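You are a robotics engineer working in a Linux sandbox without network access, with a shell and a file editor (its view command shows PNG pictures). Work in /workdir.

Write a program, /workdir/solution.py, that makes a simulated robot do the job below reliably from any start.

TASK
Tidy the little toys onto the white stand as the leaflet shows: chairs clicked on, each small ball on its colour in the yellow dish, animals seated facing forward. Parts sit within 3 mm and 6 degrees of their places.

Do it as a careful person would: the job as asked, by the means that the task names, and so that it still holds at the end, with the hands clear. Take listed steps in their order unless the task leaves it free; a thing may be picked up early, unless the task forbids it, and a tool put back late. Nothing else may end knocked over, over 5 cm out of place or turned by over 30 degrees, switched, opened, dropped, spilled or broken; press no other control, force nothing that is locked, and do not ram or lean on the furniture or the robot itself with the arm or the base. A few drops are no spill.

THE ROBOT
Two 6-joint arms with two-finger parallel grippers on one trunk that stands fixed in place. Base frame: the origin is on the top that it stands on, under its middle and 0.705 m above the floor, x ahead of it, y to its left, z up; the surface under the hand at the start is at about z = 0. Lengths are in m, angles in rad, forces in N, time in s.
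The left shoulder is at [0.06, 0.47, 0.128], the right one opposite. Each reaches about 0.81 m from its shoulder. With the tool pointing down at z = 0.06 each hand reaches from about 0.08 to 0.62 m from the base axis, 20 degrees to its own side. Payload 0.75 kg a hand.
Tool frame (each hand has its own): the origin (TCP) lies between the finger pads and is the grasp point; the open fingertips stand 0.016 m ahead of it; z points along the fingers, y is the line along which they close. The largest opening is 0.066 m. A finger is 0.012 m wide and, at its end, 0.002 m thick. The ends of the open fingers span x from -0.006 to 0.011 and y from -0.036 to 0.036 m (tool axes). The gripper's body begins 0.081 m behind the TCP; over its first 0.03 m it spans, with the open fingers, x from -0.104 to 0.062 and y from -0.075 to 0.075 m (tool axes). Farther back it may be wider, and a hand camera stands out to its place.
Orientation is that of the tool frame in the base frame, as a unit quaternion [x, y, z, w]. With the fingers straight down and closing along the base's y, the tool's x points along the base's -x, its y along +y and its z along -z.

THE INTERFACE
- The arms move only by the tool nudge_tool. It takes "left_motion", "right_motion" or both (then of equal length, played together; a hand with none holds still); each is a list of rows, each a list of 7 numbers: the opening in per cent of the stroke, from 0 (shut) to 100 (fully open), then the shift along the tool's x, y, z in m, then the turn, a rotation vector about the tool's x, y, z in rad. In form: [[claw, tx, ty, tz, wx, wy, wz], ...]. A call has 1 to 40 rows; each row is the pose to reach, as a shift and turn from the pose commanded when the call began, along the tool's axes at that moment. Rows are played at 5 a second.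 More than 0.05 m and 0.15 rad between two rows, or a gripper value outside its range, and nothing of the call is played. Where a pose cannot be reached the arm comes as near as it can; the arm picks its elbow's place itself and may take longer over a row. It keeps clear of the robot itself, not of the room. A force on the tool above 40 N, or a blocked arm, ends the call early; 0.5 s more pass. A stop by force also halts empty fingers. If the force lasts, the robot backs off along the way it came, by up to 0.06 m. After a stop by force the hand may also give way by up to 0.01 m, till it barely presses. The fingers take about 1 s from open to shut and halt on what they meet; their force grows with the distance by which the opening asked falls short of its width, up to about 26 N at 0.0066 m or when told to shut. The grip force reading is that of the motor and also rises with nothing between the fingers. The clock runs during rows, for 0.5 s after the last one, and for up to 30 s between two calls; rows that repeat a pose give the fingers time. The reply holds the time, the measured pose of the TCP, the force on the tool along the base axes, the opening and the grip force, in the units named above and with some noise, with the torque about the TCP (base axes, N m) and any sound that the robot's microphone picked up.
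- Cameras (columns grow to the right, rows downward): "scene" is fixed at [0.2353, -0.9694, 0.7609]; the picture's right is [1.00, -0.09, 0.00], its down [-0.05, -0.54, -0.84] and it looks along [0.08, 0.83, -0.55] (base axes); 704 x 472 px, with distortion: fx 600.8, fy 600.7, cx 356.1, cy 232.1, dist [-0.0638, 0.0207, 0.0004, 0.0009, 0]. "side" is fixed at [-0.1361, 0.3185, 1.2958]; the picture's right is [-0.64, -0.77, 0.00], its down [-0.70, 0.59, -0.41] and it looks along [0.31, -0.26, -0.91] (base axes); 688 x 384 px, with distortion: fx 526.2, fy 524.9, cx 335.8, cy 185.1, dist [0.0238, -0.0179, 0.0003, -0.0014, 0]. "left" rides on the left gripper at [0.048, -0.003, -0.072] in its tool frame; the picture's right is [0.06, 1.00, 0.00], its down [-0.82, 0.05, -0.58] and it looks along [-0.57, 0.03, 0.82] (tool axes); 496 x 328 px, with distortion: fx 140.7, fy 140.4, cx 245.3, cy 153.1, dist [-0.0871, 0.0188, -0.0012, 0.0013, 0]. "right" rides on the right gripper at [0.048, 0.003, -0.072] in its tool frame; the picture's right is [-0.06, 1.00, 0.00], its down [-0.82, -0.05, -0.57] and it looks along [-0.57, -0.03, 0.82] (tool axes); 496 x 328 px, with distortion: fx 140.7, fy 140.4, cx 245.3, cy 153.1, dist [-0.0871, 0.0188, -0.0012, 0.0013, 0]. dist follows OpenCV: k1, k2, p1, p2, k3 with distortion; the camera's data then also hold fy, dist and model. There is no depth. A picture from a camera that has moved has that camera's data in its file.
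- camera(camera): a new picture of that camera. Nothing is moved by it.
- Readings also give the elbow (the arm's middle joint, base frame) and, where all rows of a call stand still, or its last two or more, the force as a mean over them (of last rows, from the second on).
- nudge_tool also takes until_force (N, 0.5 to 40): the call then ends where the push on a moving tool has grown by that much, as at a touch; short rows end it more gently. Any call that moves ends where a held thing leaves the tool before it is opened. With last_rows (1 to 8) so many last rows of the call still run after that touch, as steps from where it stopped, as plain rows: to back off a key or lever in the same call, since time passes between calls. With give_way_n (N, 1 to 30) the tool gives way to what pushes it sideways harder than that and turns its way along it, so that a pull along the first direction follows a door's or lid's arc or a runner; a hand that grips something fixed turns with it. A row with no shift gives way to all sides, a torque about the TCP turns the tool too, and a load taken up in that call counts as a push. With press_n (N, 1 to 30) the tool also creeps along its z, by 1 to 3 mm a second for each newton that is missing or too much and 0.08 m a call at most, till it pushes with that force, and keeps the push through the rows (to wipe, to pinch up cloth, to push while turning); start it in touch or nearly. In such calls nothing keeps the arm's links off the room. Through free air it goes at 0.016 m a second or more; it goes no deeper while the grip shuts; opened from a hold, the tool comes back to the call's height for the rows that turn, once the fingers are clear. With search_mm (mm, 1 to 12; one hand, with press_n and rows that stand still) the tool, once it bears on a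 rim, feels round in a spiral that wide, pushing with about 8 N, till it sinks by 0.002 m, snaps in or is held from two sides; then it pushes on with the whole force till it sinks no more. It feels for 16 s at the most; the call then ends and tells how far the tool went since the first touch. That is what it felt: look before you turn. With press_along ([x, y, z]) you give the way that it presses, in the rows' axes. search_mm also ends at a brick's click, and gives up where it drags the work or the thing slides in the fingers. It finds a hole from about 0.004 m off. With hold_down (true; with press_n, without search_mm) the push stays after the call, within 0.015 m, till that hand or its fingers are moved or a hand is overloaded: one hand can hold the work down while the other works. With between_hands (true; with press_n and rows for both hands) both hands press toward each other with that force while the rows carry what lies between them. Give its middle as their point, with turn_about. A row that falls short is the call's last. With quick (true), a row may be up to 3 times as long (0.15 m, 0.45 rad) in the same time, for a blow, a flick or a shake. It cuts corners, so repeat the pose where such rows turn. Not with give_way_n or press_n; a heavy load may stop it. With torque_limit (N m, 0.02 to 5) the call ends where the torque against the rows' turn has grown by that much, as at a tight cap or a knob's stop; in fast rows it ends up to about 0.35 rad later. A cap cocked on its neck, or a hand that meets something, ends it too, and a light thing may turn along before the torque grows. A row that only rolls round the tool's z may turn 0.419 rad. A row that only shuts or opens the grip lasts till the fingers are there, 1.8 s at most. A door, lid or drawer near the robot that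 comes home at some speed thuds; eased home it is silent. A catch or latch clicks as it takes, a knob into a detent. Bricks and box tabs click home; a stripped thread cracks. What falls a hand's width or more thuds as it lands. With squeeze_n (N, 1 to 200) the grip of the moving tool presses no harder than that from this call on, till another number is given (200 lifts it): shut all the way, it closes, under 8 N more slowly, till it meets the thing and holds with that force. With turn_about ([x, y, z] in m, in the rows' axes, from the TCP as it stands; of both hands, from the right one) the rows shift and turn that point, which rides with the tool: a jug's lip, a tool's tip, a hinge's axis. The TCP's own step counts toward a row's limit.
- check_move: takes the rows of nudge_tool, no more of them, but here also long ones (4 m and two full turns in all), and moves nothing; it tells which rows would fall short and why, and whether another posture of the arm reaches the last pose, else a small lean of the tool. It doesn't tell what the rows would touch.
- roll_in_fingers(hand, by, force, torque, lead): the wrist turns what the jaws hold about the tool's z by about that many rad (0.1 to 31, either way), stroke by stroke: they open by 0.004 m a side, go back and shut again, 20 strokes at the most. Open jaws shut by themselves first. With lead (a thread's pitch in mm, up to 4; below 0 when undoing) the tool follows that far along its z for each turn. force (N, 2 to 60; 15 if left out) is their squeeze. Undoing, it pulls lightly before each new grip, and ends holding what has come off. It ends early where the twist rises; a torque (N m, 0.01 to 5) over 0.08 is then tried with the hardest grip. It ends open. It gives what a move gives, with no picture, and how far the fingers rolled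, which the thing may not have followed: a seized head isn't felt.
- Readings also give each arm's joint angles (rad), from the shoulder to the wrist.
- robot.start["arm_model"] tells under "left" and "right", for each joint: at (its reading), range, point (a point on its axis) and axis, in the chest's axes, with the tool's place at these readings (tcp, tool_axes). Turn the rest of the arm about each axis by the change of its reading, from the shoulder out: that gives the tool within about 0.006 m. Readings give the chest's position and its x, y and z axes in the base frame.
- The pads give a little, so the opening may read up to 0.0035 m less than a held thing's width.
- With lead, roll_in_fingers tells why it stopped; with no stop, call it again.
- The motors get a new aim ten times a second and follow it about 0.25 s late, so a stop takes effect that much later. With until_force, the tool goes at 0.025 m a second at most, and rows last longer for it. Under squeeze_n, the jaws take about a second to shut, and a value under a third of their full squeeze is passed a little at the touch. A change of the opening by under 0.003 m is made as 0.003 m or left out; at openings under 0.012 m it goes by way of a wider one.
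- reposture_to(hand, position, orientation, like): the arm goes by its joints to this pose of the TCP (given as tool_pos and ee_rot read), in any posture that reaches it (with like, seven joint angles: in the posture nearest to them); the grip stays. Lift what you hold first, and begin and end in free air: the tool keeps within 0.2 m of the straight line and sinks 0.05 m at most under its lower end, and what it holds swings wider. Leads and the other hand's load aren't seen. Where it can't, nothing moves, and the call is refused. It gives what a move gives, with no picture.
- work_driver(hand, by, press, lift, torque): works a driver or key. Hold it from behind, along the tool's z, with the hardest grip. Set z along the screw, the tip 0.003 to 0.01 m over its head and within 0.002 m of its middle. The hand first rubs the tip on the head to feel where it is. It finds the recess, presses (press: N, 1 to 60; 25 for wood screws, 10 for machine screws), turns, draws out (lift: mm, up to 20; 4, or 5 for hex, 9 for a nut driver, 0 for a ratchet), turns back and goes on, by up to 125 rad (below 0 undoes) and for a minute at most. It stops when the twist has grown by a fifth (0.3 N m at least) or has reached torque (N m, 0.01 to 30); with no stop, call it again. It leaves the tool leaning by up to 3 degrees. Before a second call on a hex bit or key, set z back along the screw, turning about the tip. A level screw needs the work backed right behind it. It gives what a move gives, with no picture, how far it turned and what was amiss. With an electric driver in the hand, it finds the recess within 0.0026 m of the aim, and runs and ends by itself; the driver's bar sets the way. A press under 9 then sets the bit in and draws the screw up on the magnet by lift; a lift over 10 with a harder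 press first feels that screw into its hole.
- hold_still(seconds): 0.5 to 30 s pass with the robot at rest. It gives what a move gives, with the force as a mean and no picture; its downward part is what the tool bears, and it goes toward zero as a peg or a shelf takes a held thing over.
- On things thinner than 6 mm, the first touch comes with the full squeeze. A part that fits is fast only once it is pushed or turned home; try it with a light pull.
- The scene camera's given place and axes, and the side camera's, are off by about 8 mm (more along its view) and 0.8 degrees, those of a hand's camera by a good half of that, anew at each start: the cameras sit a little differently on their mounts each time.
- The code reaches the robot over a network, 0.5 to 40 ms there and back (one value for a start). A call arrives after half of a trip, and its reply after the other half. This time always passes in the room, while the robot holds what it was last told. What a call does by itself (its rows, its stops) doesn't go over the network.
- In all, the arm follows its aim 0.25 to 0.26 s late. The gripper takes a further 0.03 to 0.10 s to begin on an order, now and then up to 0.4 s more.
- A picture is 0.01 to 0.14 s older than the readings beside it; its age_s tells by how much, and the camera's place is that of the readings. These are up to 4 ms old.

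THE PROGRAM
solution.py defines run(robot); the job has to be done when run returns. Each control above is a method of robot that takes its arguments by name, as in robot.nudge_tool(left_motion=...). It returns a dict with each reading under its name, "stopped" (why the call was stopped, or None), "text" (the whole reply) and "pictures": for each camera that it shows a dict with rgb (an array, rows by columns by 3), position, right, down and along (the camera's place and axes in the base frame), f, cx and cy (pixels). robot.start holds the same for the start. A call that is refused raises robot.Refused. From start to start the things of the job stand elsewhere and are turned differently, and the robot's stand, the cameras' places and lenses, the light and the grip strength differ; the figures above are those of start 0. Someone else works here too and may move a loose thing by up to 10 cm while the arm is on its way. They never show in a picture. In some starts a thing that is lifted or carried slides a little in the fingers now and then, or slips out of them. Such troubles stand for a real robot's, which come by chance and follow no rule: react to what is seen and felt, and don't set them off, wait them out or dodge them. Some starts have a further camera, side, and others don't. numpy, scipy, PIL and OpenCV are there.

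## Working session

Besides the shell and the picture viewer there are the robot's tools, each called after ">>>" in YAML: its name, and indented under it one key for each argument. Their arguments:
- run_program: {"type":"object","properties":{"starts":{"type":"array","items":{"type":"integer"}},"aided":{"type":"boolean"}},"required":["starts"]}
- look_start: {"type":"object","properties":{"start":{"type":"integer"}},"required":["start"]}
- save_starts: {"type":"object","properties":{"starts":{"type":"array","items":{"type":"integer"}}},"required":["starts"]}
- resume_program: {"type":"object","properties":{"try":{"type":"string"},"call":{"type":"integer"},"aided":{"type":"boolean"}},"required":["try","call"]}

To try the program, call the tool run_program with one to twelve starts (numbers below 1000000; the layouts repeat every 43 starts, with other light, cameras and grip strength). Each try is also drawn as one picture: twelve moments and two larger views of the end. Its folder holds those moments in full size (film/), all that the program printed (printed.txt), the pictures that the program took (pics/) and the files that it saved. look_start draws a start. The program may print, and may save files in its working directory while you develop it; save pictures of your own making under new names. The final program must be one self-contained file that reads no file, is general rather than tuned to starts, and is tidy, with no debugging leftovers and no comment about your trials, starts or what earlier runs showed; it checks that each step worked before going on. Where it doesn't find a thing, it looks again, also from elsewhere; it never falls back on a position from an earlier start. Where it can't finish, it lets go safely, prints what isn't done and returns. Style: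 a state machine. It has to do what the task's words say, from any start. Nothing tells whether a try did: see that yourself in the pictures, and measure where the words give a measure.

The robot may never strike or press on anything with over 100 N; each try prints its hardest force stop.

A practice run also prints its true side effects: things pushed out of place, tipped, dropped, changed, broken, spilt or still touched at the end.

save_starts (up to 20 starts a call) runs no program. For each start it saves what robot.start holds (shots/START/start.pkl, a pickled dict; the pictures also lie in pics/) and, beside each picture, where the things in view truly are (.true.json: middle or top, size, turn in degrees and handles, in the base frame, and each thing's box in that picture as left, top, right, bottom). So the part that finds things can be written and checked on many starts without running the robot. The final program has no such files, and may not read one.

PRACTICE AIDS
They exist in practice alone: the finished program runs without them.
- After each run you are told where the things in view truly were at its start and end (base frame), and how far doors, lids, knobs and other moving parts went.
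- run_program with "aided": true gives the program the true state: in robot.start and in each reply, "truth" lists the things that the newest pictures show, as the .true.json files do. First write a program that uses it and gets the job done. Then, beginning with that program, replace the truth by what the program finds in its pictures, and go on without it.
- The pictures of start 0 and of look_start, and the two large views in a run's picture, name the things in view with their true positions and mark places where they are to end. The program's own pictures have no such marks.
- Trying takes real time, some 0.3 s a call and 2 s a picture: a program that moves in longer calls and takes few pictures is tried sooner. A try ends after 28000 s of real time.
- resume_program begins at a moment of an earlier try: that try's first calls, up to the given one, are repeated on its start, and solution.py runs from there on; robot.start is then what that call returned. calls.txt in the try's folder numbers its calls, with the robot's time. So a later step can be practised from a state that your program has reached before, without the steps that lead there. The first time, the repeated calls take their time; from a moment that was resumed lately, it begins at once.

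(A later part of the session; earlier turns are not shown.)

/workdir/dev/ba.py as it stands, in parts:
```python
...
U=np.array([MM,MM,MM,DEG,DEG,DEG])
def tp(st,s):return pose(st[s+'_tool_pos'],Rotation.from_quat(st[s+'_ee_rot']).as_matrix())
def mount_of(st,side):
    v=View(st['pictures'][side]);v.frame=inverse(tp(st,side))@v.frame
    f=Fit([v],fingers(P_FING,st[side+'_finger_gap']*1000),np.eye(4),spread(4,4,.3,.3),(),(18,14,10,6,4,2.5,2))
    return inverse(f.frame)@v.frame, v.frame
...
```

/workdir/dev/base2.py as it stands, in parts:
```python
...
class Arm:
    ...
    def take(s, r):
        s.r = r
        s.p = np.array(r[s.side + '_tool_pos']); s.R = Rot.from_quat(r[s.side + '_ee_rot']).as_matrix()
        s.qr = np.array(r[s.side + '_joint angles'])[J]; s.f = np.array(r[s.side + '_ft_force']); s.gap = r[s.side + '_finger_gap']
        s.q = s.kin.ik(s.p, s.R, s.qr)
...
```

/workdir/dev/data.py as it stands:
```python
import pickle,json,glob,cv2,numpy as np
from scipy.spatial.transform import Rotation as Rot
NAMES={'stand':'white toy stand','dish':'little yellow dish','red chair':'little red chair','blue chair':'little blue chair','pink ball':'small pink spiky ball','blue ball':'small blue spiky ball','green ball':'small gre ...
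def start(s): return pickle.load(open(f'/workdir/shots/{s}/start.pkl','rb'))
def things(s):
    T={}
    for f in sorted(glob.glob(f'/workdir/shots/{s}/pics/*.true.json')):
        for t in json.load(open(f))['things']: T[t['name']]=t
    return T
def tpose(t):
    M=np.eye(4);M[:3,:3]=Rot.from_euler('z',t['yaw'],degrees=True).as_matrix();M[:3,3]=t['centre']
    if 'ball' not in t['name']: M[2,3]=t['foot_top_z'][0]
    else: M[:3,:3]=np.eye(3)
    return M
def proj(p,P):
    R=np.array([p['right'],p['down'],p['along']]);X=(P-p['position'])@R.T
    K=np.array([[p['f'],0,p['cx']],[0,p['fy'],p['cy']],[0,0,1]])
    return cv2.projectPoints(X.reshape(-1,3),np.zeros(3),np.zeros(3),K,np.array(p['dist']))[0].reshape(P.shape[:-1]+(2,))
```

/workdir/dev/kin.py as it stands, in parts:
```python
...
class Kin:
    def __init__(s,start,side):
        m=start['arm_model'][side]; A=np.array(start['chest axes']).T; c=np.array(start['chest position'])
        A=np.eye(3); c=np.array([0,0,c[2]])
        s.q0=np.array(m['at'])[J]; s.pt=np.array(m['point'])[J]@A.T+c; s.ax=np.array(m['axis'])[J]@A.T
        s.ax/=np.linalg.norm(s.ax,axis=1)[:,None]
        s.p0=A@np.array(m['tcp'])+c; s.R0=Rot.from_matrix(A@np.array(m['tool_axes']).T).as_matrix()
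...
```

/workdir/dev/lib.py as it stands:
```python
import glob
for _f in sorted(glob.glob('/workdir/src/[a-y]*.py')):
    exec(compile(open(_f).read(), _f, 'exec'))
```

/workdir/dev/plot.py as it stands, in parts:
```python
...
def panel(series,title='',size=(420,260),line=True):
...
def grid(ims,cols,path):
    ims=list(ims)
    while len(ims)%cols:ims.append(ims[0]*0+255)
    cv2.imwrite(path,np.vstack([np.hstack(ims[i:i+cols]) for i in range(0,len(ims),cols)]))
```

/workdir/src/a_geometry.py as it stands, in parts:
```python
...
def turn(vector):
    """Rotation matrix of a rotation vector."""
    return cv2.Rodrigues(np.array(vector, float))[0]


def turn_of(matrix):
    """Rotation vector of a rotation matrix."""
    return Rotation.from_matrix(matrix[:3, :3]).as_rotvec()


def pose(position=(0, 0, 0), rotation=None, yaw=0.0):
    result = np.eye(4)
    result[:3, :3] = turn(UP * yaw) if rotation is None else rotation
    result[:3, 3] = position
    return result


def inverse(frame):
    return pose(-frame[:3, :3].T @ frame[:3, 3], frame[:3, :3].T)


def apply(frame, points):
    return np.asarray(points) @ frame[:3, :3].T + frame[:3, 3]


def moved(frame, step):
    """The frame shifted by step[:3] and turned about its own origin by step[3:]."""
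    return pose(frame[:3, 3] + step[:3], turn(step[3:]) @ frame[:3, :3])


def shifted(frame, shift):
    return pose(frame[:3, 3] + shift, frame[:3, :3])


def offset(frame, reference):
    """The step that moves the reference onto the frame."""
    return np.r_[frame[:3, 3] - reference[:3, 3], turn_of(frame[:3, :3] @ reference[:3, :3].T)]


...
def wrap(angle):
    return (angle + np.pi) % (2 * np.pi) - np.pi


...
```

```bash
cd /workdir; cat > src/e_arm.py <<'EOF'


# ---------------------------------------------------------------- arms

def about(axis, angles):
    """Rotation matrices about the y (1) or z (2) axis."""
    angles = np.asarray(angles, float)
    result = np.zeros(angles.shape + (3, 3))
    first, second = (axis + 1) % 3, (axis + 2) % 3
    result[..., axis, axis] = 1
    result[..., first, first] = result[..., second, second] = np.cos(angles)
    result[..., second, first], result[..., first, second] = np.sin(angles), -np.sin(angles)
    return result


def frames_of(positions, rotations):
    result = np.zeros(rotations.shape[:-2] + (4, 4))
    result[..., :3, :3], result[..., :3, 3], result[..., 3, 3] = rotations, positions, 1
    return result


class Chain:
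    """Kinematics of an arm. Joints: heading, shoulder, elbow, forearm roll, wrist pitch, wrist roll."""

    def __init__(self, start, side):
        model = start["arm_model"][side]
        _, shoulder, _, elbow, _, wrist, _ = np.array(model["point"])
        self.shoulder = shoulder + start["chest position"]
        self.upper, self.fore, self.hand = norm(elbow - shoulder), norm(wrist - elbow), norm(model["tcp"] - wrist)
        ahead = np.cross(model["axis"][1], UP)
        self.crook = np.arctan2((elbow - shoulder) @ ahead, (elbow - shoulder)[2]) - model["at"][1]
        self.low, self.high = np.array(model["range"])[[0, 1, 3, 4, 5, 6]].T

    def forward(self, joints):
        heading, shoulder, elbow, forearm, pitch, roll = np.moveaxis(joints, -1, 0)
        upper = about(2, heading) @ about(1, shoulder + self.crook)
        fore = about(2, heading) @ about(1, shoulder + elbow)
        tool = fore @ about(2, forearm) @ about(1, pitch) @ about(2, roll)
        return frames_of(self.shoulder + self.upper * upper[..., 2] + self.fore * fore[..., 2]
                         + self.hand * tool[..., 2], tool)

    def backward(self, frames):
        """The joints for tool poses; the elbow is straight for those out of reach."""
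        wrist = frames[..., :3, 3] - self.hand * frames[..., :3, 2] - self.shoulder
        heading, far = np.arctan2(wrist[..., 1], wrist[..., 0]), norm(wrist, axis=-1)
        bend = np.arccos(np.clip((far ** 2 - self.upper ** 2 - self.fore ** 2) / (2 * self.upper * self.fore), -1, 1))
        upper = np.arccos(wrist[..., 2] / far) - np.arctan2(self.fore * np.sin(bend),
                                                            self.upper + self.fore * np.cos(bend))
        rest = np.swapaxes(about(2, heading) @ about(1, upper + bend), -1, -2) @ frames[..., :3, :3]
        return np.stack([heading, upper - self.crook, bend + self.crook, np.arctan2(rest[..., 1, 2], rest[..., 0, 2]),
                         np.arccos(np.clip(rest[..., 2, 2], -1, 1)), np.arctan2(rest[..., 2, 1], -rest[..., 2, 0])], -1)

    def slopes(self, joints):
        """How each joint shifts and turns the tool."""
        frames = self.forward(joints + np.vstack([np.zeros(6), 1e-5 * np.eye(6)]))
        return np.array([offset(frame, frames[0]) for frame in frames[1:]]).T / 1e-5

    def room(self, joints):
        """The least angle by which the joints stay inside their working ranges."""
        low = np.maximum(self.low, [-np.pi, -np.pi, self.crook + 0.3, -1.5, 0.3, -np.pi])
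        high = np.minimum(self.high, [np.pi, np.pi, np.pi, 1.5, np.pi, np.pi])
        return np.minimum(joints - low, high - joints).min(-1)


class Stopped(Exception):
    """A move ended early."""


class Arm:
    """An arm with its calibration, moved so that its joints' friction is made up for."""

    FRICTION = np.array([2.5, 20.0, 6.5, 2.0, 4.0, 3.5]) * 1e-3
    STROKE = 66 * MM

    def __init__(self, robot, side):
        self.robot, self.side, self.chain = robot, side, Chain(robot.start, side)
        self.offsets, self.shift, self.bias = np.zeros(6), np.zeros(3), np.zeros(6)
        self.opening = self.STROKE
        self.read(robot.start)
        self.command = self.reading

    def read(self, reply):
        self.reply, self.gap = reply, reply[self.side + "_finger_gap"]
        self.force = np.array(reply[self.side + "_ft_force"])
        self.reading = pose(reply[self.side + "_tool_pos"], Rotation.from_quat(reply[self.side + "_ee_rot"]).as_matrix())
        self.joints = self.chain.backward(self.reading)

    @property
    def tool(self):
        return self.tool_at(self.joints)

    def tool_at(self, joints):
        frames = self.chain.forward(joints + self.offsets)
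        frames[..., :3, 3] += self.shift
        return frames

    def joints_for(self, frames):
        return self.chain.backward(frames_of(frames[..., :3, 3] - self.shift, frames[..., :3, :3])) - self.offsets

    def send(self, commands, **options):
        """Plays joint commands as rows of tool poses."""
        frames = self.chain.forward(np.array(commands))
        for first in range(0, len(frames), 20):
            steps = inverse(self.command) @ frames[first:first + 20]
            claw = float(np.clip(100 * self.opening / self.STROKE, 0, 100))
            rows = [[claw, *map(float, step[:3, 3]), *map(float, turn_of(step))] for step in steps]
            self.read(self.robot.nudge_tool(**{self.side + "_motion": rows}, **options))
            self.command = self.command @ steps[-1]
            if self.reply["stopped"]:
                self.command = self.reading
                raise Stopped(self.reply["stopped"])

    def follow(self, path, gain=0.8):
        """Moves through a list of joint angles, then takes the strain off the joints."""
        sense, turning, commands = np.zeros(6), self.joints, []
        for joints in path:
            sense = np.where(abs(joints - turning) > 0.7e-3, np.sign(joints - turning), sense)
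            turning = np.where((joints - turning) * sense > 0, joints, turning)
            commands.append(joints + self.bias + sense * self.FRICTION)
        self.send(commands + [commands[-1]] * 2 + [path[-1] + self.bias])
        self.bias = np.clip(self.bias + gain * abs(sense) * (path[-1] - self.joints), -0.03, 0.03)

    def path_to(self, target, pace=0.03):
        """Joint angles along the straight line to a tool pose, easing in and out."""
        start, goal = self.tool, self.joints_for(target)
        swing = self.tool_at(np.linspace(self.joints, goal, 9))
        angle = sum(norm(offset(a, b)[3:]) for a, b in zip(swing, swing[1:]))
        count = int(1.3 * max(norm(target[:3, 3] - start[:3, 3]) / pace, angle / 0.105)) + 1
        share = np.arange(1, count + 1)[:, None] / count
        share -= 0.25 * np.sin(2 * np.pi * share) / (2 * np.pi)
        guide = self.joints + share * (goal - self.joints)
        path = self.joints_for(frames_of(start[:3, 3] + share * (target - start)[:3, 3], self.tool_at(guide)[:, :3, :3]))
        return guide + wrap(path - guide)

    def go(self, target, pace=0.03):
        self.follow(self.path_to(target, pace))

    def settle(self, target, level=0.5 * MM, height=1.0 * MM, tries=8):
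        """Brings the TCP onto the target; the last millimetres are left to the shoulder and the wrist."""
        for _ in range(tries):
            miss = offset(target, self.tool)
            if norm(miss[:2]) < level and abs(miss[2]) < height and norm(miss[3:5]) < 1.5 * DEG > 2 * abs(miss[5]):
                return True
            if norm(miss[:3]) > 5 * MM or norm(miss[3:5]) > 1.3 * DEG:
                self.go(target, 0.01)
                continue
            weight = np.array([1, 1, 0.6, 0.02, 0.02, 0.05])
            slopes = self.chain.slopes(self.joints + self.offsets)[:, [1, 3, 4, 5]]
            step = np.zeros(6)
            step[[1, 3, 4, 5]] = np.linalg.lstsq(slopes * weight[:, None], miss * weight, rcond=None)[0]
            self.follow([self.joints + step * (abs(step) > [0, 1.5e-3, 0, 1e-3, 1e-3, 6e-3])], 0.4)
        return False

    def grip(self, opening, rows=7, **options):
        self.opening = opening
        self.send([self.joints + self.bias] * rows, **options)
EOF
cat > dev/rec.py <<'EOF'
"""Recording proxy of the robot and helpers for experiments."""
import sys,pickle;sys.path.insert(0,'/workdir/dev')
from lib import *
np.set_printoptions(precision=1,suppress=True,linewidth=190)
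U=np.array([MM,MM,MM,DEG,DEG,DEG])
LOG=[]
OUT=open('notes.txt','w')
def note(*a):print(*a,file=OUT,flush=True)
def save(robot):pickle.dump(dict(log=LOG,start=robot.start),open('log.pkl','wb'))
def truth(r):return {x['name']:x for x in r['truth']}
def look(A,tag=''):
    r=A.robot.camera(camera=A.side)
    LOG.append(dict(what='look',side=A.side,cam=A.side,tag=tag,q=A.joints.copy(),qc=A.joints.copy(),r=r,last=A.reply));return r
_f=Arm.follow
def follow(s,path,gain=.8):
    q0,b=s.joints.copy(),s.bias.copy();_f(s,path,gain)
    LOG.append(dict(what='follow',side=s.side,q0=q0,bias=b,path=np.array(path),q=s.joints.copy(),f=s.force,gain=gain))
Arm.follow=follow
def tool(p,yaw=0.,lean=(0,0)):return pose(p,turn([lean[1],-lean[0],0])@turn([0,0,yaw])@np.diag([-1.,1,-1]))
EOF
cat > dev/e4.py <<'EOF'
import sys; sys.path.insert(0, '/workdir/dev')
from rec import *
HAND = np.array([[x, y, z] for x in (-.002, .009) for y in (-.035, .035) for z in (.016,)] + [[x, y, -.04] for x in (-.025, .025) for y in (-.06, -.036, .036, .06)]
                + [[x, y, -.08] for x in (-.03, 0, .03) for y in (-.075, -.04, 0, .04, .075)] + [[.062, 0, -.07], [-.104, .02, -.095], [-.104, -.02, -.095]])
def clear(F, T):
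    P = apply(F,HAND)
    m = P[:, 2].min() - 0.02
    for t in T.values():
        c = np.array(t['centre']); r = max(t['size'][:2]) / 2; top = t['foot_top_z'][1]
        if t['name'].startswith('tray'): continue
        m = min(m, np.maximum(np.linalg.norm(P[:, :2] - c[:2], axis=1) - r, P[:, 2] - top).min())
    return min(m, (0.52 + 0.72 * P[:, 2] - P[:, 0]).min())
def orbit(A, T, name, leans, naz, d=0.055):
    for lean in leans:
        c = np.array(T[name]['centre'])
        got = []
        for az in np.arange(naz) * 2 * np.pi / naz + lean:
            for dd in (d,d+.015,d+.03):
                F = tool(c,az, lean*DEG * np.array([np.cos(az), np.sin(az)]))@pose([-.022,0,-dd])
                q = A.joints_for(F)
                if A.chain.room(q)>.03 and clear(F, T) > 0.022: got.append((q[5], F));break
        got.sort(key=lambda g: g[0])
        note(name, lean, len(got))
        for _, F in got:
            if min(clear(x, T) for x in A.tool_at(A.path_to(F))) < 0.018:
                a,b=shifted(A.tool,UP*.06),shifted(F,UP*.06)
                if min(A.chain.room(A.joints_for(x)) for x in (a,b))<0:continue
                A.go(a);A.go(b)
            A.go(F); T.update(truth(look(A,name)))
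def run(robot):
    T = truth(robot.start)
    L, R = Arm(robot, 'left'), Arm(robot, 'right')
    try:
        R.go(tool([0.22, -0.42, 0.25]))
        near = min(['little brown bear', 'little white rabbit'], key=lambda n: T[n]['centre'][0])
        chair = min(['little red chair', 'little blue chair'], key=lambda n: T[n]['centre'][0])
        L.go(tool([0.25, 0.05, 0.2]))
        orbit(L, T, 'white toy stand', [0, 25], 4, 0.11)
        orbit(L, T, near, [0, 20, 45], 8, 0.06)
        orbit(L, T, chair, [0, 40], 6,.05)
        orbit(L, T, 'little yellow dish', [0, 35], 4,.05)
        L.go(shifted(L.tool,UP*.08))
        rng = np.random.default_rng(0)
        for k in range(8):
            F=tool(np.array([0.3, 0.06, 0.11]) + rng.normal(0, 1, 3)*[.03,.03,.005],rng.uniform(-1,1))
            L.go(F);n=len(LOG);e=offset(F,L.tool)/U;ok=L.settle(F);note('settle',ok,len(LOG)-n,e,offset(F,L.tool)/U,L.bias*1e3)
            for j in range(2):
                F=shifted(F,-UP*.007);L.go(F,.005);note('   down',offset(F,L.tool)/U)
            L.go(shifted(F,UP*.05))
    finally:
        save(robot)
EOF
cp dev/e4.py solution.py; python - <<'EOF'
import sys;sys.path.insert(0,'/workdir/dev')
from lib import *
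import data
for s in (0,5):
  st=data.start(s)
  class R: start=st
  for side in('left','right'):
    A=Arm(R,side);print(A.joints.round(3),st[side+'_joint angles'],A.chain.crook,A.chain.upper,A.chain.fore,A.chain.hand,abs(A.tool-A.reading).max())
EOF
```

```text
[-0.91   0.366  0.94  -0.002  1.85  -0.911] [0.911, 0.365, 0.0, 0.944, 0.0, 1.847, 0.909] 0.1959562735154527 0.3058843245411572 0.29997576568783024 0.19981641574205058 2.220446049250313e-16
[ 0.889  0.202  1.332 -0.     1.621  0.889] [0.888, 0.202, 0.0, 1.332, 0.002, 1.621, 0.887] 0.19595234256393734 0.30591910695476343 0.3000037666430207 0.19981811729670565 3.3306690738754696e-16
[-8.970e-01  2.700e-01  1.128e+00 -1.000e-03  1.754e+00 -8.950e-01] [0.897, 0.271, 0.0, 1.129, 0.002, 1.756, 0.895] 0.19588040897977455 0.3059307601402644 0.2999934165944313 0.19981621555819737 2.220446049250313e-16
[ 0.882  0.165  1.382 -0.     1.607  0.88 ] [0.883, 0.164, 0.0, 1.382, 0.0, 1.607, 0.88] 0.19588047943533235 0.30589534157943626 0.2999653646673229 0.19981564002850227 2.220446049250313e-16
```

>>> run_program:
  starts: [3,11]
  aided: true

```text
start 3: the program crashed; ended at 24 s after 11 calls; force stops 0; side effects: none; picture: runs/008_start3/film.png
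truly, at the start (base frame, m): white toy stand middle [0.345, 0.122, 0.022], turned 89.0 degrees; little yellow dish middle [0.267, 0.409, 0.017], turned -66.0 degrees; small pink spiky ball middle [0.241, -0.164, 0.029], turned 162.0 degrees; small blue spiky ball middle [0.463, -0.132, 0.029], turned -164.0 degrees; small green spiky ball middle [0.306, -0.087, 0.029], turned -82.0 degrees; little brown bear middle [0.197, -0.013, 0.037], turned -127.0 degrees; little white rabbit middle [0.493, 0.023, 0.047], turned -86.0 degrees; little red chair middle [0.26, 0.265, 0.028], turned 105.0 degrees; little blue chair middle [0.166, 0.176, 0.023], turned -6.0 degrees; tray of little toys middle [0.35, -0.122, 0.007], turned -90.0 degrees; green stacking ring middle [0.365, -0.265, 0.009], turned -90.0 degrees; yellow stacking ring middle [0.5, -0.275, 0.061], turned -90.0 degrees; orange stacking ring middle [0.5, -0.275, 0.043], turned -90.0 degrees; red stacking ring middle [0.5, -0.275, 0.025], turned -90.0 degrees; tray of little chairs middle [0.266, 0.359, 0.007], turned -91.0 degrees; blue stacking ring middle [0.285, -0.32, 0.009], turned -90.0 degrees
truly, at the end (base frame, m): white toy stand middle [0.345, 0.122, 0.022], turned 89.0 degrees; little yellow dish middle [0.267, 0.409, 0.017], turned -66.0 degrees; small pink spiky ball middle [0.241, -0.164, 0.029], turned 162.0 degrees; small blue spiky ball middle [0.463, -0.132, 0.029], turned -164.0 degrees; small green spiky ball middle [0.306, -0.087, 0.029], turned -82.0 degrees; little brown bear middle [0.197, -0.013, 0.037], turned -127.0 degrees; little white rabbit middle [0.493, 0.023, 0.047], turned -86.0 degrees; little red chair middle [0.26, 0.265, 0.028], turned 105.0 degrees; little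 blue chair middle [0.166, 0.176, 0.023], turned -6.0 degrees; blue cylinder block middle [0.308, -0.443, 0.019], turned -73.0 degrees; tray of little toys middle [0.35, -0.122, 0.007], turned -90.0 degrees; red cube block middle [0.33, -0.39, 0.016], turned -90.0 degrees; yellow triangle block middle [0.335, -0.493, 0.019], turned -56.0 degrees; blue stacking ring middle [0.285, -0.32, 0.009], turned -90.0 degrees; green hexagon block middle [0.308, -0.549, 0.019], turned -39.0 degrees; shape sorter lid middle [0.463, -0.465, 0.089], turned to -0.0 degrees (shut 0.0, open 115.0)
truly, parts that move: shape sorter lid turns from 0 (shut) to 115 (open) degrees: -0 at the start, -0 to -0 on the way, -0 at the end
Traceback (most recent call last):
  File "solution.py", line 38, in run
    orbit(L, T, 'white toy stand', [0, 25], 4, 0.11)
    ~~~~~^^^^^^^^^^^^^^^^^^^^^^^^^^^^^^^^^^^^^^^^^^^
  File "solution.py", line 25, in orbit
    if min(clear(x, T) for x in A.tool_at(A.path_to(F))) < 0.018:
       ~~~^^^^^^^^^^^^^^^^^^^^^^^^^^^^^^^^^^^^^^^^^^^^^^
  File "solution.py", line 25, in <genexpr>
    if min(clear(x, T) for x in A.tool_at(A.path_to(F))) < 0.018:
           ~~~~~^^^^^^
  File "solution.py", line 9, in clear
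    c = np.array(t['centre']); r = max(t['size'][:2]) / 2; top = t['foot_top_z'][1]
                                       ~^^^^^^^^
KeyError: 'size'

start 11: the program crashed; ended at 27 s after 15 calls; force stops 0; side effects: none; picture: runs/008_start11/film.png
truly, at the start (base frame, m): white toy stand middle [0.375, 0.059, 0.022], turned -95.0 degrees; little yellow dish middle [0.28, 0.375, 0.017], turned -65.0 degrees; small pink spiky ball middle [0.213, -0.204, 0.029], turned 51.0 degrees; small blue spiky ball middle [0.45, -0.129, 0.029], turned -51.0 degrees; small green spiky ball middle [0.35, -0.142, 0.03], turned -90.0 degrees; little brown bear middle [0.405, -0.203, 0.042], turned -75.0 degrees; little white rabbit middle [0.212, -0.041, 0.047], turned 166.0 degrees; little red chair middle [0.209, 0.146, 0.023], turned 165.0 degrees; little blue chair middle [0.236, 0.245, 0.028], turned -110.0 degrees; tray of little toys middle [0.35, -0.172, 0.007], turned -90.0 degrees; green stacking ring middle [0.365, -0.315, 0.009], turned -90.0 degrees; yellow stacking ring middle [0.5, -0.325, 0.061], turned -90.0 degrees; orange stacking ring middle [0.5, -0.325, 0.043], turned -90.0 degrees; blue stacking ring middle [0.285, -0.37, 0.009], turned -90.0 degrees; red stacking ring middle [0.5, -0.325, 0.025], turned -90.0 degrees; toy corner leaflet middle [0.624, -0.03, 0.133], turned -90.0 degrees
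truly, at the end (base frame, m): white toy stand middle [0.375, 0.059, 0.022], turned -95.0 degrees; little yellow dish middle [0.28, 0.375, 0.017], turned -65.0 degrees; small pink spiky ball middle [0.213, -0.204, 0.029], turned 51.0 degrees; small blue spiky ball middle [0.45, -0.129, 0.029], turned -51.0 degrees; small green spiky ball middle [0.35, -0.142, 0.03], turned -90.0 degrees; little brown bear middle [0.405, -0.203, 0.042], turned -75.0 degrees; little white rabbit middle [0.212, -0.041, 0.047], turned 166.0 degrees; little red chair middle [0.209, 0.146, 0.023], turned 165.0 degrees; little blue chair middle [0.236, 0.245, 0.028], turned -110.0 degrees; tray of little toys middle [0.35, -0.172, 0.007], turned -90.0 degrees; blue stacking ring middle [0.285, -0.37, 0.009], turned -90.0 degrees; blue cylinder block middle [0.308, -0.493, 0.019], turned -73.0 degrees; red cube block middle [0.33, -0.44, 0.016], turned -90.0 degrees; yellow triangle block middle [0.335, -0.543, 0.019], turned -56.0 degrees; left birch drawer middle [0.081, -0.156, -0.114], slid to 0.0 (shut 0.0, open 0.304); green stacking ring middle [0.365, -0.315, 0.009], turned -90.0 degrees
truly, parts that move: shape sorter lid turns from 0 (shut) to 115 (open) degrees: -0 at the start, -0 to -0 on the way, -0 at the end; left birch drawer slides from 0 (shut) to 304 (open) mm: 0 at the start, 0 to 0 on the way, 0 at the end
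Traceback (most recent call last):
  File "solution.py", line 39, in run
    orbit(L, T, near, [0, 20, 45], 8, 0.06)
    ~~~~~^^^^^^^^^^^^^^^^^^^^^^^^^^^^^^^^^^
  File "solution.py", line 25, in orbit
    if min(clear(x, T) for x in A.tool_at(A.path_to(F))) < 0.018:
       ~~~^^^^^^^^^^^^^^^^^^^^^^^^^^^^^^^^^^^^^^^^^^^^^^
  File "solution.py", line 25, in <genexpr>
    if min(clear(x, T) for x in A.tool_at(A.path_to(F))) < 0.018:
           ~~~~~^^^^^^
  File "solution.py", line 9, in clear
    c = np.array(t['centre']); r = max(t['size'][:2]) / 2; top = t['foot_top_z'][1]
                                       ~^^^^^^^^
KeyError: 'size'
```

```bash
cd /workdir; cat runs/008_*/notes.txt
```

```text
white toy stand 0 0
white toy stand 25 1
little white rabbit 0 8
white toy stand 0 4
```

```bash
cd /workdir; sed -i "s/^        c = np.array(t\['centre'\]); r = max/        if 'size' not in t or 'leaflet' in t['name'] or 'foot_top_z' not in t: continue\n&/" dev/e4.py; cp dev/e4.py solution.py; sed -n 5,14p solution.py
```

```text
def clear(F, T):
    P = apply(F,HAND)
    m = P[:, 2].min() - 0.02
    for t in T.values():
        if 'size' not in t or 'leaflet' in t['name'] or 'foot_top_z' not in t: continue
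        c = np.array(t['centre']); r = max(t['size'][:2]) / 2; top = t['foot_top_z'][1]
        if t['name'].startswith('tray'): continue
        m = min(m, np.maximum(np.linalg.norm(P[:, :2] - c[:2], axis=1) - r, P[:, 2] - top).min())
    return min(m, (0.52 + 0.72 * P[:, 2] - P[:, 0]).min())
def orbit(A, T, name, leans, naz, d=0.055):
```

>>> run_program:
  starts: [3,11]
  aided: true

```text
start 3: the program crashed; ended at 188 s after 88 calls; force stops 0; side effects: none; picture: runs/009_start3/film.png
truly, at the start (base frame, m): white toy stand middle [0.345, 0.122, 0.022], turned 89.0 degrees; little yellow dish middle [0.267, 0.409, 0.017], turned -66.0 degrees; small pink spiky ball middle [0.241, -0.164, 0.029], turned 162.0 degrees; small blue spiky ball middle [0.463, -0.132, 0.029], turned -164.0 degrees; small green spiky ball middle [0.306, -0.087, 0.029], turned -82.0 degrees; little brown bear middle [0.197, -0.013, 0.037], turned -127.0 degrees; little white rabbit middle [0.493, 0.023, 0.047], turned -86.0 degrees; little red chair middle [0.26, 0.265, 0.028], turned 105.0 degrees; little blue chair middle [0.166, 0.176, 0.023], turned -6.0 degrees; tray of little toys middle [0.35, -0.122, 0.007], turned -90.0 degrees; green stacking ring middle [0.365, -0.265, 0.009], turned -90.0 degrees; yellow stacking ring middle [0.5, -0.275, 0.061], turned -90.0 degrees; orange stacking ring middle [0.5, -0.275, 0.043], turned -90.0 degrees; red stacking ring middle [0.5, -0.275, 0.025], turned -90.0 degrees; tray of little chairs middle [0.266, 0.359, 0.007], turned -91.0 degrees; blue stacking ring middle [0.285, -0.32, 0.009], turned -90.0 degrees
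truly, at the end (base frame, m): white toy stand middle [0.345, 0.122, 0.022], turned 89.0 degrees; little yellow dish middle [0.267, 0.409, 0.017], turned -66.0 degrees; small pink spiky ball middle [0.241, -0.164, 0.029], turned 162.0 degrees; small blue spiky ball middle [0.463, -0.132, 0.029], turned -164.0 degrees; small green spiky ball middle [0.306, -0.087, 0.029], turned -82.0 degrees; little brown bear middle [0.197, -0.013, 0.037], turned -127.0 degrees; little white rabbit middle [0.493, 0.023, 0.047], turned -86.0 degrees; little red chair middle [0.26, 0.265, 0.028], turned 105.0 degrees; little blue chair middle [0.166, 0.176, 0.023], turned -6.0 degrees; tray of little chairs middle [0.266, 0.359, 0.007], turned -91.0 degrees; blue cylinder block middle [0.308, -0.443, 0.019], turned -73.0 degrees; red cube block middle [0.33, -0.39, 0.016], turned -90.0 degrees; yellow triangle block middle [0.335, -0.493, 0.019], turned -56.0 degrees; blue stacking ring middle [0.285, -0.32, 0.009], turned -90.0 degrees; green hexagon block middle [0.308, -0.549, 0.019], turned -39.0 degrees; top grey drawer middle [0.074, 0.336, -0.138], slid to 0.0 (shut 0.0, open 0.296)
truly, parts that move: shape sorter lid turns from 0 (shut) to 115 (open) degrees: -0 at the start, -0 to -0 on the way, -0 at the end; left birch drawer slides from 0 (shut) to 304 (open) mm: 0 at the start, 0 to 0 on the way, 0 at the end; top grey drawer slides from 0 (shut) to 296 (open) mm: 0 at the start, 0 to 0 on the way, 0 at the end
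Traceback (most recent call last):
  File "solution.py", line 41, in run
    orbit(L, T, chair, [0, 40], 6,.05)
    ~~~~~^^^^^^^^^^^^^^^^^^^^^^^^^^^^^
  File "solution.py", line 30, in orbit
    A.go(F); T.update(truth(look(A,name)))
    ~~~~^^^
  File "/workdir/src/e_arm.py", line 136, in go
    self.follow(self.path_to(target, pace))
    ~~~~~~~~~~~^^^^^^^^^^^^^^^^^^^^^^^^^^^^
  File "/workdir/dev/rec.py", line 16, in follow
    q0,b=s.joints.copy(),s.bias.copy();_f(s,path,gain)
                                       ~~^^^^^^^^^^^^^
  File "/workdir/src/e_arm.py", line 120, in follow
    self.send(commands + [commands[-1]] * 2 + [path[-1] + self.bias])
    ~~~~~~~~~^^^^^^^^^^^^^^^^^^^^^^^^^^^^^^^^^^^^^^^^^^^^^^^^^^^^^^^^
  File "/workdir/src/e_arm.py", line 107, in send
    self.read(self.robot.nudge_tool(**{self.side + "_motion": rows}, **options))
              ~~~~~~~~~~~~~~~~~~~~~^^^^^^^^^^^^^^^^^^^^^^^^^^^^^^^^^^^^^^^^^^^^
Refused: row 1 steps farther than a row can; nothing moved

start 11: the program crashed; ended at 184 s after 87 calls; force stops 0; side effects: none; picture: runs/009_start11/film.png
truly, at the start (base frame, m): white toy stand middle [0.375, 0.059, 0.022], turned -95.0 degrees; little yellow dish middle [0.28, 0.375, 0.017], turned -65.0 degrees; small pink spiky ball middle [0.213, -0.204, 0.029], turned 51.0 degrees; small blue spiky ball middle [0.45, -0.129, 0.029], turned -51.0 degrees; small green spiky ball middle [0.35, -0.142, 0.03], turned -90.0 degrees; little brown bear middle [0.405, -0.203, 0.042], turned -75.0 degrees; little white rabbit middle [0.212, -0.041, 0.047], turned 166.0 degrees; little red chair middle [0.209, 0.146, 0.023], turned 165.0 degrees; little blue chair middle [0.236, 0.245, 0.028], turned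 -110.0 degrees; tray of little toys middle [0.35, -0.172, 0.007], turned -90.0 degrees; green stacking ring middle [0.365, -0.315, 0.009], turned -90.0 degrees; yellow stacking ring middle [0.5, -0.325, 0.061], turned -90.0 degrees; orange stacking ring middle [0.5, -0.325, 0.043], turned -90.0 degrees; blue stacking ring middle [0.285, -0.37, 0.009], turned -90.0 degrees; red stacking ring middle [0.5, -0.325, 0.025], turned -90.0 degrees; toy corner leaflet middle [0.624, -0.03, 0.133], turned -90.0 degrees
truly, at the end (base frame, m): white toy stand middle [0.375, 0.059, 0.022], turned -95.0 degrees; little yellow dish middle [0.28, 0.375, 0.017], turned -65.0 degrees; small pink spiky ball middle [0.213, -0.204, 0.029], turned 51.0 degrees; small blue spiky ball middle [0.45, -0.129, 0.029], turned -51.0 degrees; small green spiky ball middle [0.35, -0.142, 0.03], turned -90.0 degrees; little brown bear middle [0.405, -0.203, 0.042], turned -75.0 degrees; little white rabbit middle [0.212, -0.041, 0.047], turned 166.0 degrees; little red chair middle [0.209, 0.146, 0.023], turned 165.0 degrees; little blue chair middle [0.236, 0.245, 0.028], turned -110.0 degrees; tray of little chairs middle [0.28, 0.325, 0.007], turned -90.0 degrees; blue stacking ring middle [0.285, -0.37, 0.009], turned -90.0 degrees; blue cylinder block middle [0.308, -0.493, 0.019], turned -73.0 degrees; red cube block middle [0.33, -0.44, 0.016], turned -90.0 degrees; yellow triangle block middle [0.335, -0.543, 0.019], turned -56.0 degrees; teal fish ball middle [0.478, 0.384, 0.052], turned -90.0 degrees; green stacking ring middle [0.365, -0.315, 0.009], turned -90.0 degrees
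truly, parts that move: shape sorter lid turns from 0 (shut) to 115 (open) degrees: -0 at the start, -0 to -0 on the way, -0 at the end; left birch drawer slides from 0 (shut) to 304 (open) mm: 0 at the start, 0 to 0 on the way, 0 at the end; top grey drawer slides from 0 (shut) to 296 (open) mm: 0 at the start, 0 to 0 on the way, 0 at the end
Traceback (most recent call last):
  File "solution.py", line 41, in run
    orbit(L, T, chair, [0, 40], 6,.05)
    ~~~~~^^^^^^^^^^^^^^^^^^^^^^^^^^^^^
  File "solution.py", line 29, in orbit
    A.go(a);A.go(b)
            ~~~~^^^
  File "/workdir/src/e_arm.py", line 136, in go
    self.follow(self.path_to(target, pace))
    ~~~~~~~~~~~^^^^^^^^^^^^^^^^^^^^^^^^^^^^
  File "/workdir/dev/rec.py", line 16, in follow
    q0,b=s.joints.copy(),s.bias.copy();_f(s,path,gain)
                                       ~~^^^^^^^^^^^^^
  File "/workdir/src/e_arm.py", line 120, in follow
    self.send(commands + [commands[-1]] * 2 + [path[-1] + self.bias])
    ~~~~~~~~~^^^^^^^^^^^^^^^^^^^^^^^^^^^^^^^^^^^^^^^^^^^^^^^^^^^^^^^^
  File "/workdir/src/e_arm.py", line 107, in send
    self.read(self.robot.nudge_tool(**{self.side + "_motion": rows}, **options))
              ~~~~~~~~~~~~~~~~~~~~~^^^^^^^^^^^^^^^^^^^^^^^^^^^^^^^^^^^^^^^^^^^^
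Refused: -1.8146863850381298 is not a number from -1.5 to 1.5
```

```bash
cd /workdir; ls runs; cat runs/009_*/notes.txt
```

```text
004_start5
005_start0
006_start3
006_start8
007_start0
007_start8
008_start11
008_start3
009_start11
009_start3
white toy stand 0 4
white toy stand 25 2
little white rabbit 0 8
little white rabbit 20 5
little white rabbit 45 4
little red chair 0 5
little red chair 40 6
white toy stand 0 4
white toy stand 25 4
little brown bear 0 8
little brown bear 20 7
little brown bear 45 4
little blue chair 0 6
```

```bash
cd /workdir; cat > t.py <<'EOF'
import sys;sys.path.insert(0,'dev')
from plot import *
from lib import *
import pickle
np.set_printoptions(precision=1,suppress=True,linewidth=200)
ims=[];S=[[] for j in range(6)]
for s in(3,11):
    l=pickle.load(open(f'runs/009_start{s}/log.pkl','rb'))['log'];E=[e for e in l if e['what']=='follow' and e['side']=='left']
    for e in E[-4:]:print(len(e['path']),e['q0'],e['path'][-1],'err',(e['path'][-1]-e['q'])*1e3,'bias',e['bias']*1e3)
    for j in range(6):
        d=np.array([e['path'][-1][j]-np.vstack([e['q0'],e['q0'],e['path']])[-3][j] for e in E]);sg=np.sign(d)
        need=np.array([e['bias'][j]+e['path'][-1][j]-e['q'][j] for e in E])*1e3+sg*Arm.FRICTION[j]*1e3
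        x=np.array([e['q'][1 if j<3 else j] for e in E])
        S[j]+=[(x[m],need[m]) for m in(d>.002,d<-.002)]
grid([panel(S[j],'edge of joint %d'%j,(500,280),False) for j in range(6)],3,'v/a.png')
EOF
python t.py
```

```text
13 [-1.2 -0.1  2.2 -0.   1.1 -2.2] [-1.2 -0.   2.1  0.   1.1 -1.2] err [-9.5 -5.  -6.9  1.8 -4.1 -8.3] bias [ 1.5  4.1 -0.9 -4.   1.5  1.8]
13 [-1.2 -0.   2.1 -0.   1.1 -1.2] [-1.2  0.   2.   0.   1.1 -0.2] err [ 21.1   4.6 -11.8  -0.5   1.6  25.7] bias [-6.1  0.1 -6.4 -4.  -1.8 -4.8]
14 [-1.2  0.   2.   0.   1.1 -0.2] [-1.3  0.   2.   0.   1.1  0.8] err [-19.   -0.9  23.4   1.5   0.3 -26.8] bias [ 10.8   3.8 -15.9  -4.4  -0.6  15.7]
13 [-1.3  0.   2.  -0.   1.1  0.8] [-1.3 -0.1  2.1  0.   1.1  1.8] err [ 27.7 -11.2  11.9  -7.1   7.1  29.1] bias [-4.4  3.1  2.9 -4.4 -0.4 -5.7]
3 [-1.4  0.5  1.3  0.4  2.  -2.6] [-1.4  0.5  1.4  0.3  1.8 -2.6] err [-0.3  2.9  4.6 -1.4 -5.9 -2.9] bias [ 3.5 -9.2  3.1 -7.1 -1.8  4.5]
13 [-1.4  0.5  1.4  0.3  1.8 -2.6] [-1.6  0.2  2.   0.7  1.2 -2.1] err [ 8.6 -7.6 -3.1 -3.1  2.5 19.5] bias [ 3.2 -6.9  6.7 -8.2 -6.5  2.1]
14 [-1.6  0.2  2.   0.7  1.2 -2.2] [-1.4 -0.2  2.5  1.   0.4 -1.3] err [-28.2 -17.6   1.7 -58.1  28.4  40. ] bias [ 10.1 -13.    4.2 -10.7  -4.5  17.8]
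3 [-1.3 -0.2  2.5  1.   0.4 -1.4] [-1.3 -0.4  2.4  0.6  0.5 -0.9] err [  39.    -1.5  -94.9 -129.9   59.7  163.9] bias [-12.4 -27.1   5.6 -30.   18.2  30. ]
```

View /workdir/v/a.png

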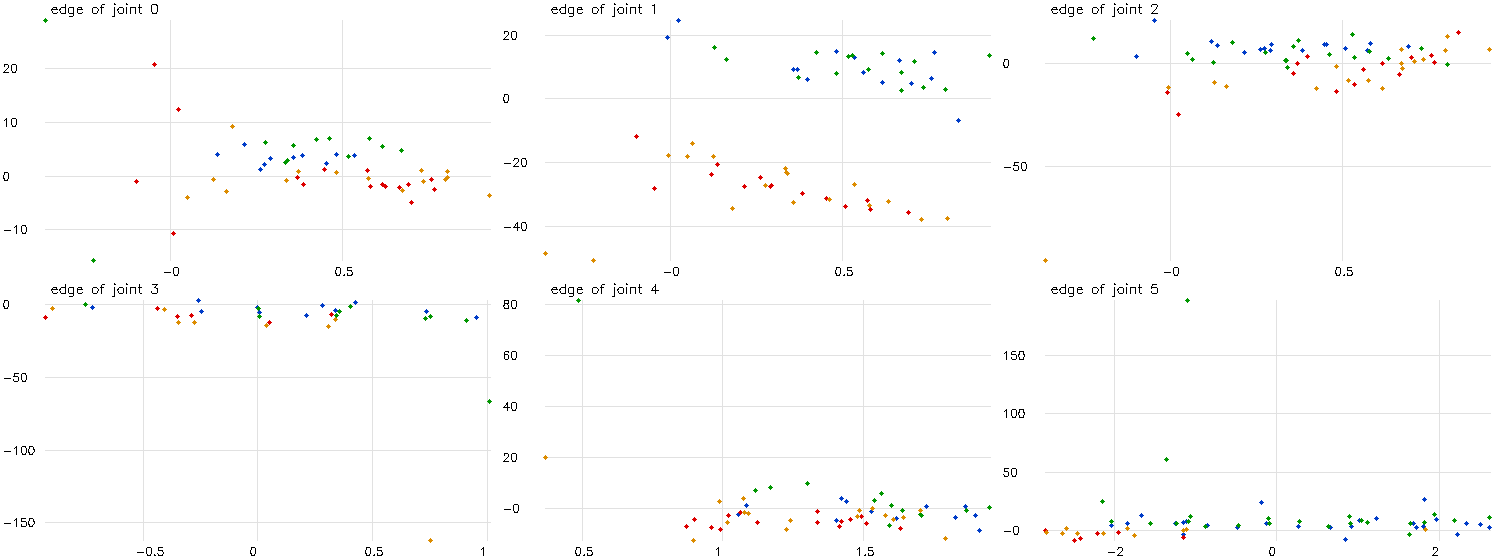

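```bash
cd /workdir; cat > t.py <<'EOF'
import sys;sys.path.insert(0,'dev')
from lib import *
import pickle
np.set_printoptions(precision=1,suppress=True,linewidth=200)
U=np.array([MM,MM,MM,DEG,DEG,DEG])
for s in(3,11):
    D=pickle.load(open(f'runs/009_start{s}/log.pkl','rb'));l=D['log'];C=Chain(D['start'],'left')
    E=[e for e in l if e['what']=='follow' and e['side']=='left']
    for e in E[-12:]:
        print(len(e['path']),'p',C.forward(e['q'])[:3,3]*1e3,'roll %.1f'%e['q'][5],'cmd-read',offset(C.forward(e['path'][-1]+e['bias']),C.forward(e['q']))/U,'f',e['f'])
    print([ (k,v) for k,v in [e for e in l if e['what']=='look'][-1]['last'].items() if k not in('truth','text')][-6:])
EOF
python t.py; tail -n 12 runs/009_start3/calls.txt | cut -c1-260
```

```text
10 p [198.   -8.1 114.2] roll 0.9 cmd-read [ 0.2 -1.1  5.3 -0.9 -0.1  0.2] f [ 1.2 -1.2 -1.4]
10 p [201.5 -11.2 115.1] roll 1.7 cmd-read [ 0.  -1.2  5.  -0.8  0.1 -0. ] f [ 1.9 -5.1  2.1]
10 p [202.5 -15.3 118.9] roll 2.3 cmd-read [-1.1 -0.7  0.9 -0.5  0.3 -0. ] f [-4.  13.6 -2.9]
52 p [150.  -23.8 110.6] roll -2.0 cmd-read [-0.6 -0.2  6.  -0.8  0.5 -0.1] f [ 0.6  5.7 -1.9]
10 p [155.1  12.5 118.2] roll -1.7 cmd-read [ 0.3  0.2  2.5 -0.2  0.4 -0. ] f [-0.7 -5.8  0.1]
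27 p [224.   28.1 118.6] roll 1.7 cmd-read [-0.2 -1.2  2.7 -0.4 -0.   0.3] f [ 0.3 -1.4 -1.9]
10 p [243.5  -4.3 115.2] roll 2.0 cmd-read [-0.3  0.9  4.4 -0.6 -0.1 -0. ] f [-3.   3.6 -1.3]
51 p [176.1 196.9  90.9] roll -2.2 cmd-read [-0.1 -0.3 -1.6  0.3  0.4  0.1] f [-0.2 -2.5 -0.9]
13 p [189.1 180.2  84.6] roll -1.2 cmd-read [-1.4 -4.1  2.3 -0.6 -0.2 -0. ] f [-0.8  2.  -3.8]
13 p [169.3 157.9  86.4] roll -0.2 cmd-read [ 6.  -4.3  3.3 -0.8 -0.1 -0.2] f [-1.6  1.6 -3.4]
14 p [163.1 151.2  94. ] roll 0.8 cmd-read [-3.9  1.5 -3.   0.5  0.3  0.2] f [ 1.9 -4.4  2.3]
13 p [138.3 169.2  87.7] roll 1.8 cmd-read [ 3.4  7.2 -1.4  0.6  0.8  0.3] f [-0.1 -2.6  2.5]
[('right_joint angles', [0.283, -0.642, 0.0, 2.063, 0.014, 1.712, 0.284]), ('right_elbow', [-0.067, -0.5071, 0.4039]), ("left joints allow a turn about the tool's z of", [1.222, -4.887]), ('chest position', [-0.0, -0.0, 0.128]), ('chest axes', [[1.0, 0.0, 0.0], [0.0, 1.0, 0.0], [0.0, 0.0, 1.0]]), ('pictures', {})]
10 p [260.2 -29.9 129.3] roll 1.8 cmd-read [-1.4  0.2  0.2 -0.1  0.2 -0.1] f [-0.1  0.2  0.6]
50 p [219.5 167.5  87.7] roll -2.1 cmd-read [-1.2 -0.6 -0.3  0.   0.3 -0. ] f [ 0.1 -1.2 -1.5]
13 p [230.1 146.7  85.4] roll -1.1 cmd-read [-0.4 -0.8  2.2 -0.3  0.1 -0.1] f [ 1.  -1.8 -1.2]
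13 p [219.7 128.   85.6] roll -0.1 cmd-read [-0.3 -1.7  4.2 -0.6 -0.  -0.1] f [-0.4 -0.5 -2.1]
13 p [198.4 125.9  90.8] roll 0.9 cmd-read [-0.9 -0.4  0.8  0.1  0.6  0.2] f [ 0.5  0.3 -0.9]
13 p [186.7 145.4  90.3] roll 1.9 cmd-read [ 0.1  0.2 -0.9  0.3  0.6 -0.1] f [ 0.4 -2.   1.2]
3 p [189.3 146.8 149.2] roll 1.9 cmd-read [-2.7 -1.4  0.7 -0.   0.5 -0.1] f [-0.5  2.8 -1.5]
56 p [201.3 121.5 144.2] roll -2.6 cmd-read [-0.1  1.   2.8 -0.6  0.4 -0. ] f [ 0.4  0.9 -0.9]
3 p [201.6 122.   89.5] roll -2.6 cmd-read [-0.5  0.9 -0.3 -0.4  0.5  0.2] f [ 1.5 -3.2 -0.4]
13 p [182.1 140.5  83.9] roll -2.2 cmd-read [ 2.1  2.1  2.6 -0.   0.8 -0. ] f [-0.3 -0.8  0.1]
14 p [200.4 162.4  85.3] roll -1.4 cmd-read [-6.2  4.   4.1  0.3  0.4 -0.1] f [-1.3  1.  -0.9]
3 p [188.4 172.7 120.3] roll -1.1 cmd-read [ 6.  -6.7 28.7  0.1  0.4 -0.1] f [-0.5  2.9 -2.6]
[('right_joint angles', [0.274, -0.641, 0.0, 2.059, 0.014, 1.717, 0.278]), ('right_elbow', [-0.067, -0.506, 0.404]), ("left joints allow a turn about the tool's z of", [4.363, -1.745]), ('chest position', [0.0001, -0.0001, 0.1281]), ('chest axes', [[1.0, 0.0, 0.0], [0.0, 1.0, 0.0], [0.0, 0.0, 1.0]]), ('pictures', {})]
76 164.8 s nudge_tool
77 169.4 s nudge_tool
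78 172.7 s nudge_tool
79 172.8 s camera
80 176.5 s nudge_tool
81 176.6 s camera
82 180.3 s nudge_tool
83 180.4 s camera
84 184.3 s nudge_tool
85 184.4 s camera
86 188.1 s nudge_tool
87 188.2 s camera
```

View /workdir/runs/009_start3/film.png

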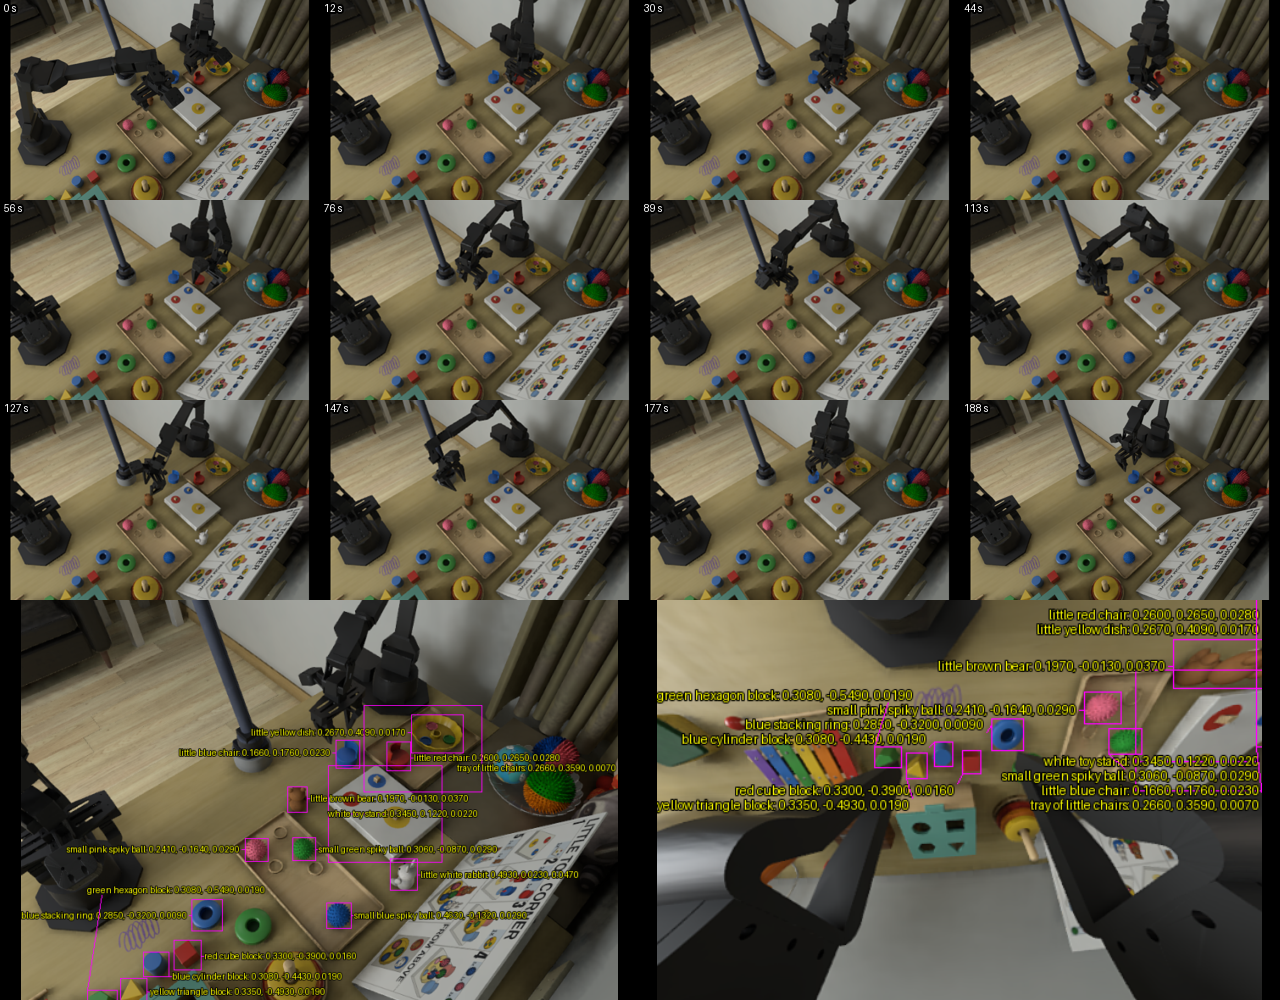

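```bash
cd /workdir; python - <<'EOF'
s=open('src/e_arm.py').read()
a=s.index("    def send(self");b=s.index("    def follow(self")
s=s[:a]+'''    def send(self, commands, **options):
        """Plays joint commands as rows of tool poses, in as many rows and calls as their limits ask for."""
        frames = [self.command]
        for frame in self.chain.forward(np.array(commands)):
            last, step = frames[-1], offset(frame, frames[-1])
            count = int(max(norm(step[:3]) / 0.048, norm(step[3:]) / 0.145)) + 1
            frames += [moved(last, step * (index + 1) / count) for index in range(count)]
        frames = np.array(frames[1:])
        claw = float(np.clip(100 * self.opening / self.STROKE, 0, 100))
        while len(frames):
            rows = []
            for step in inverse(self.command) @ frames[:40]:
                if norm(turn_of(step)) > 2.8 or abs(turn_of(step)[:2]).max() > 1.4:
                    break
                rows.append([claw, *map(float, step[:3, 3]), *map(float, turn_of(step))])
            self.read(self.robot.nudge_tool(**{self.side + "_motion": rows}, **options))
            self.command, frames = frames[len(rows) - 1], frames[len(rows):]
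            if self.reply["stopped"]:
                self.command = self.reading
                raise Stopped(self.reply["stopped"])

'''+s[b:]
open('src/e_arm.py','w').write(s)
EOF
```

```text
(no output)
```

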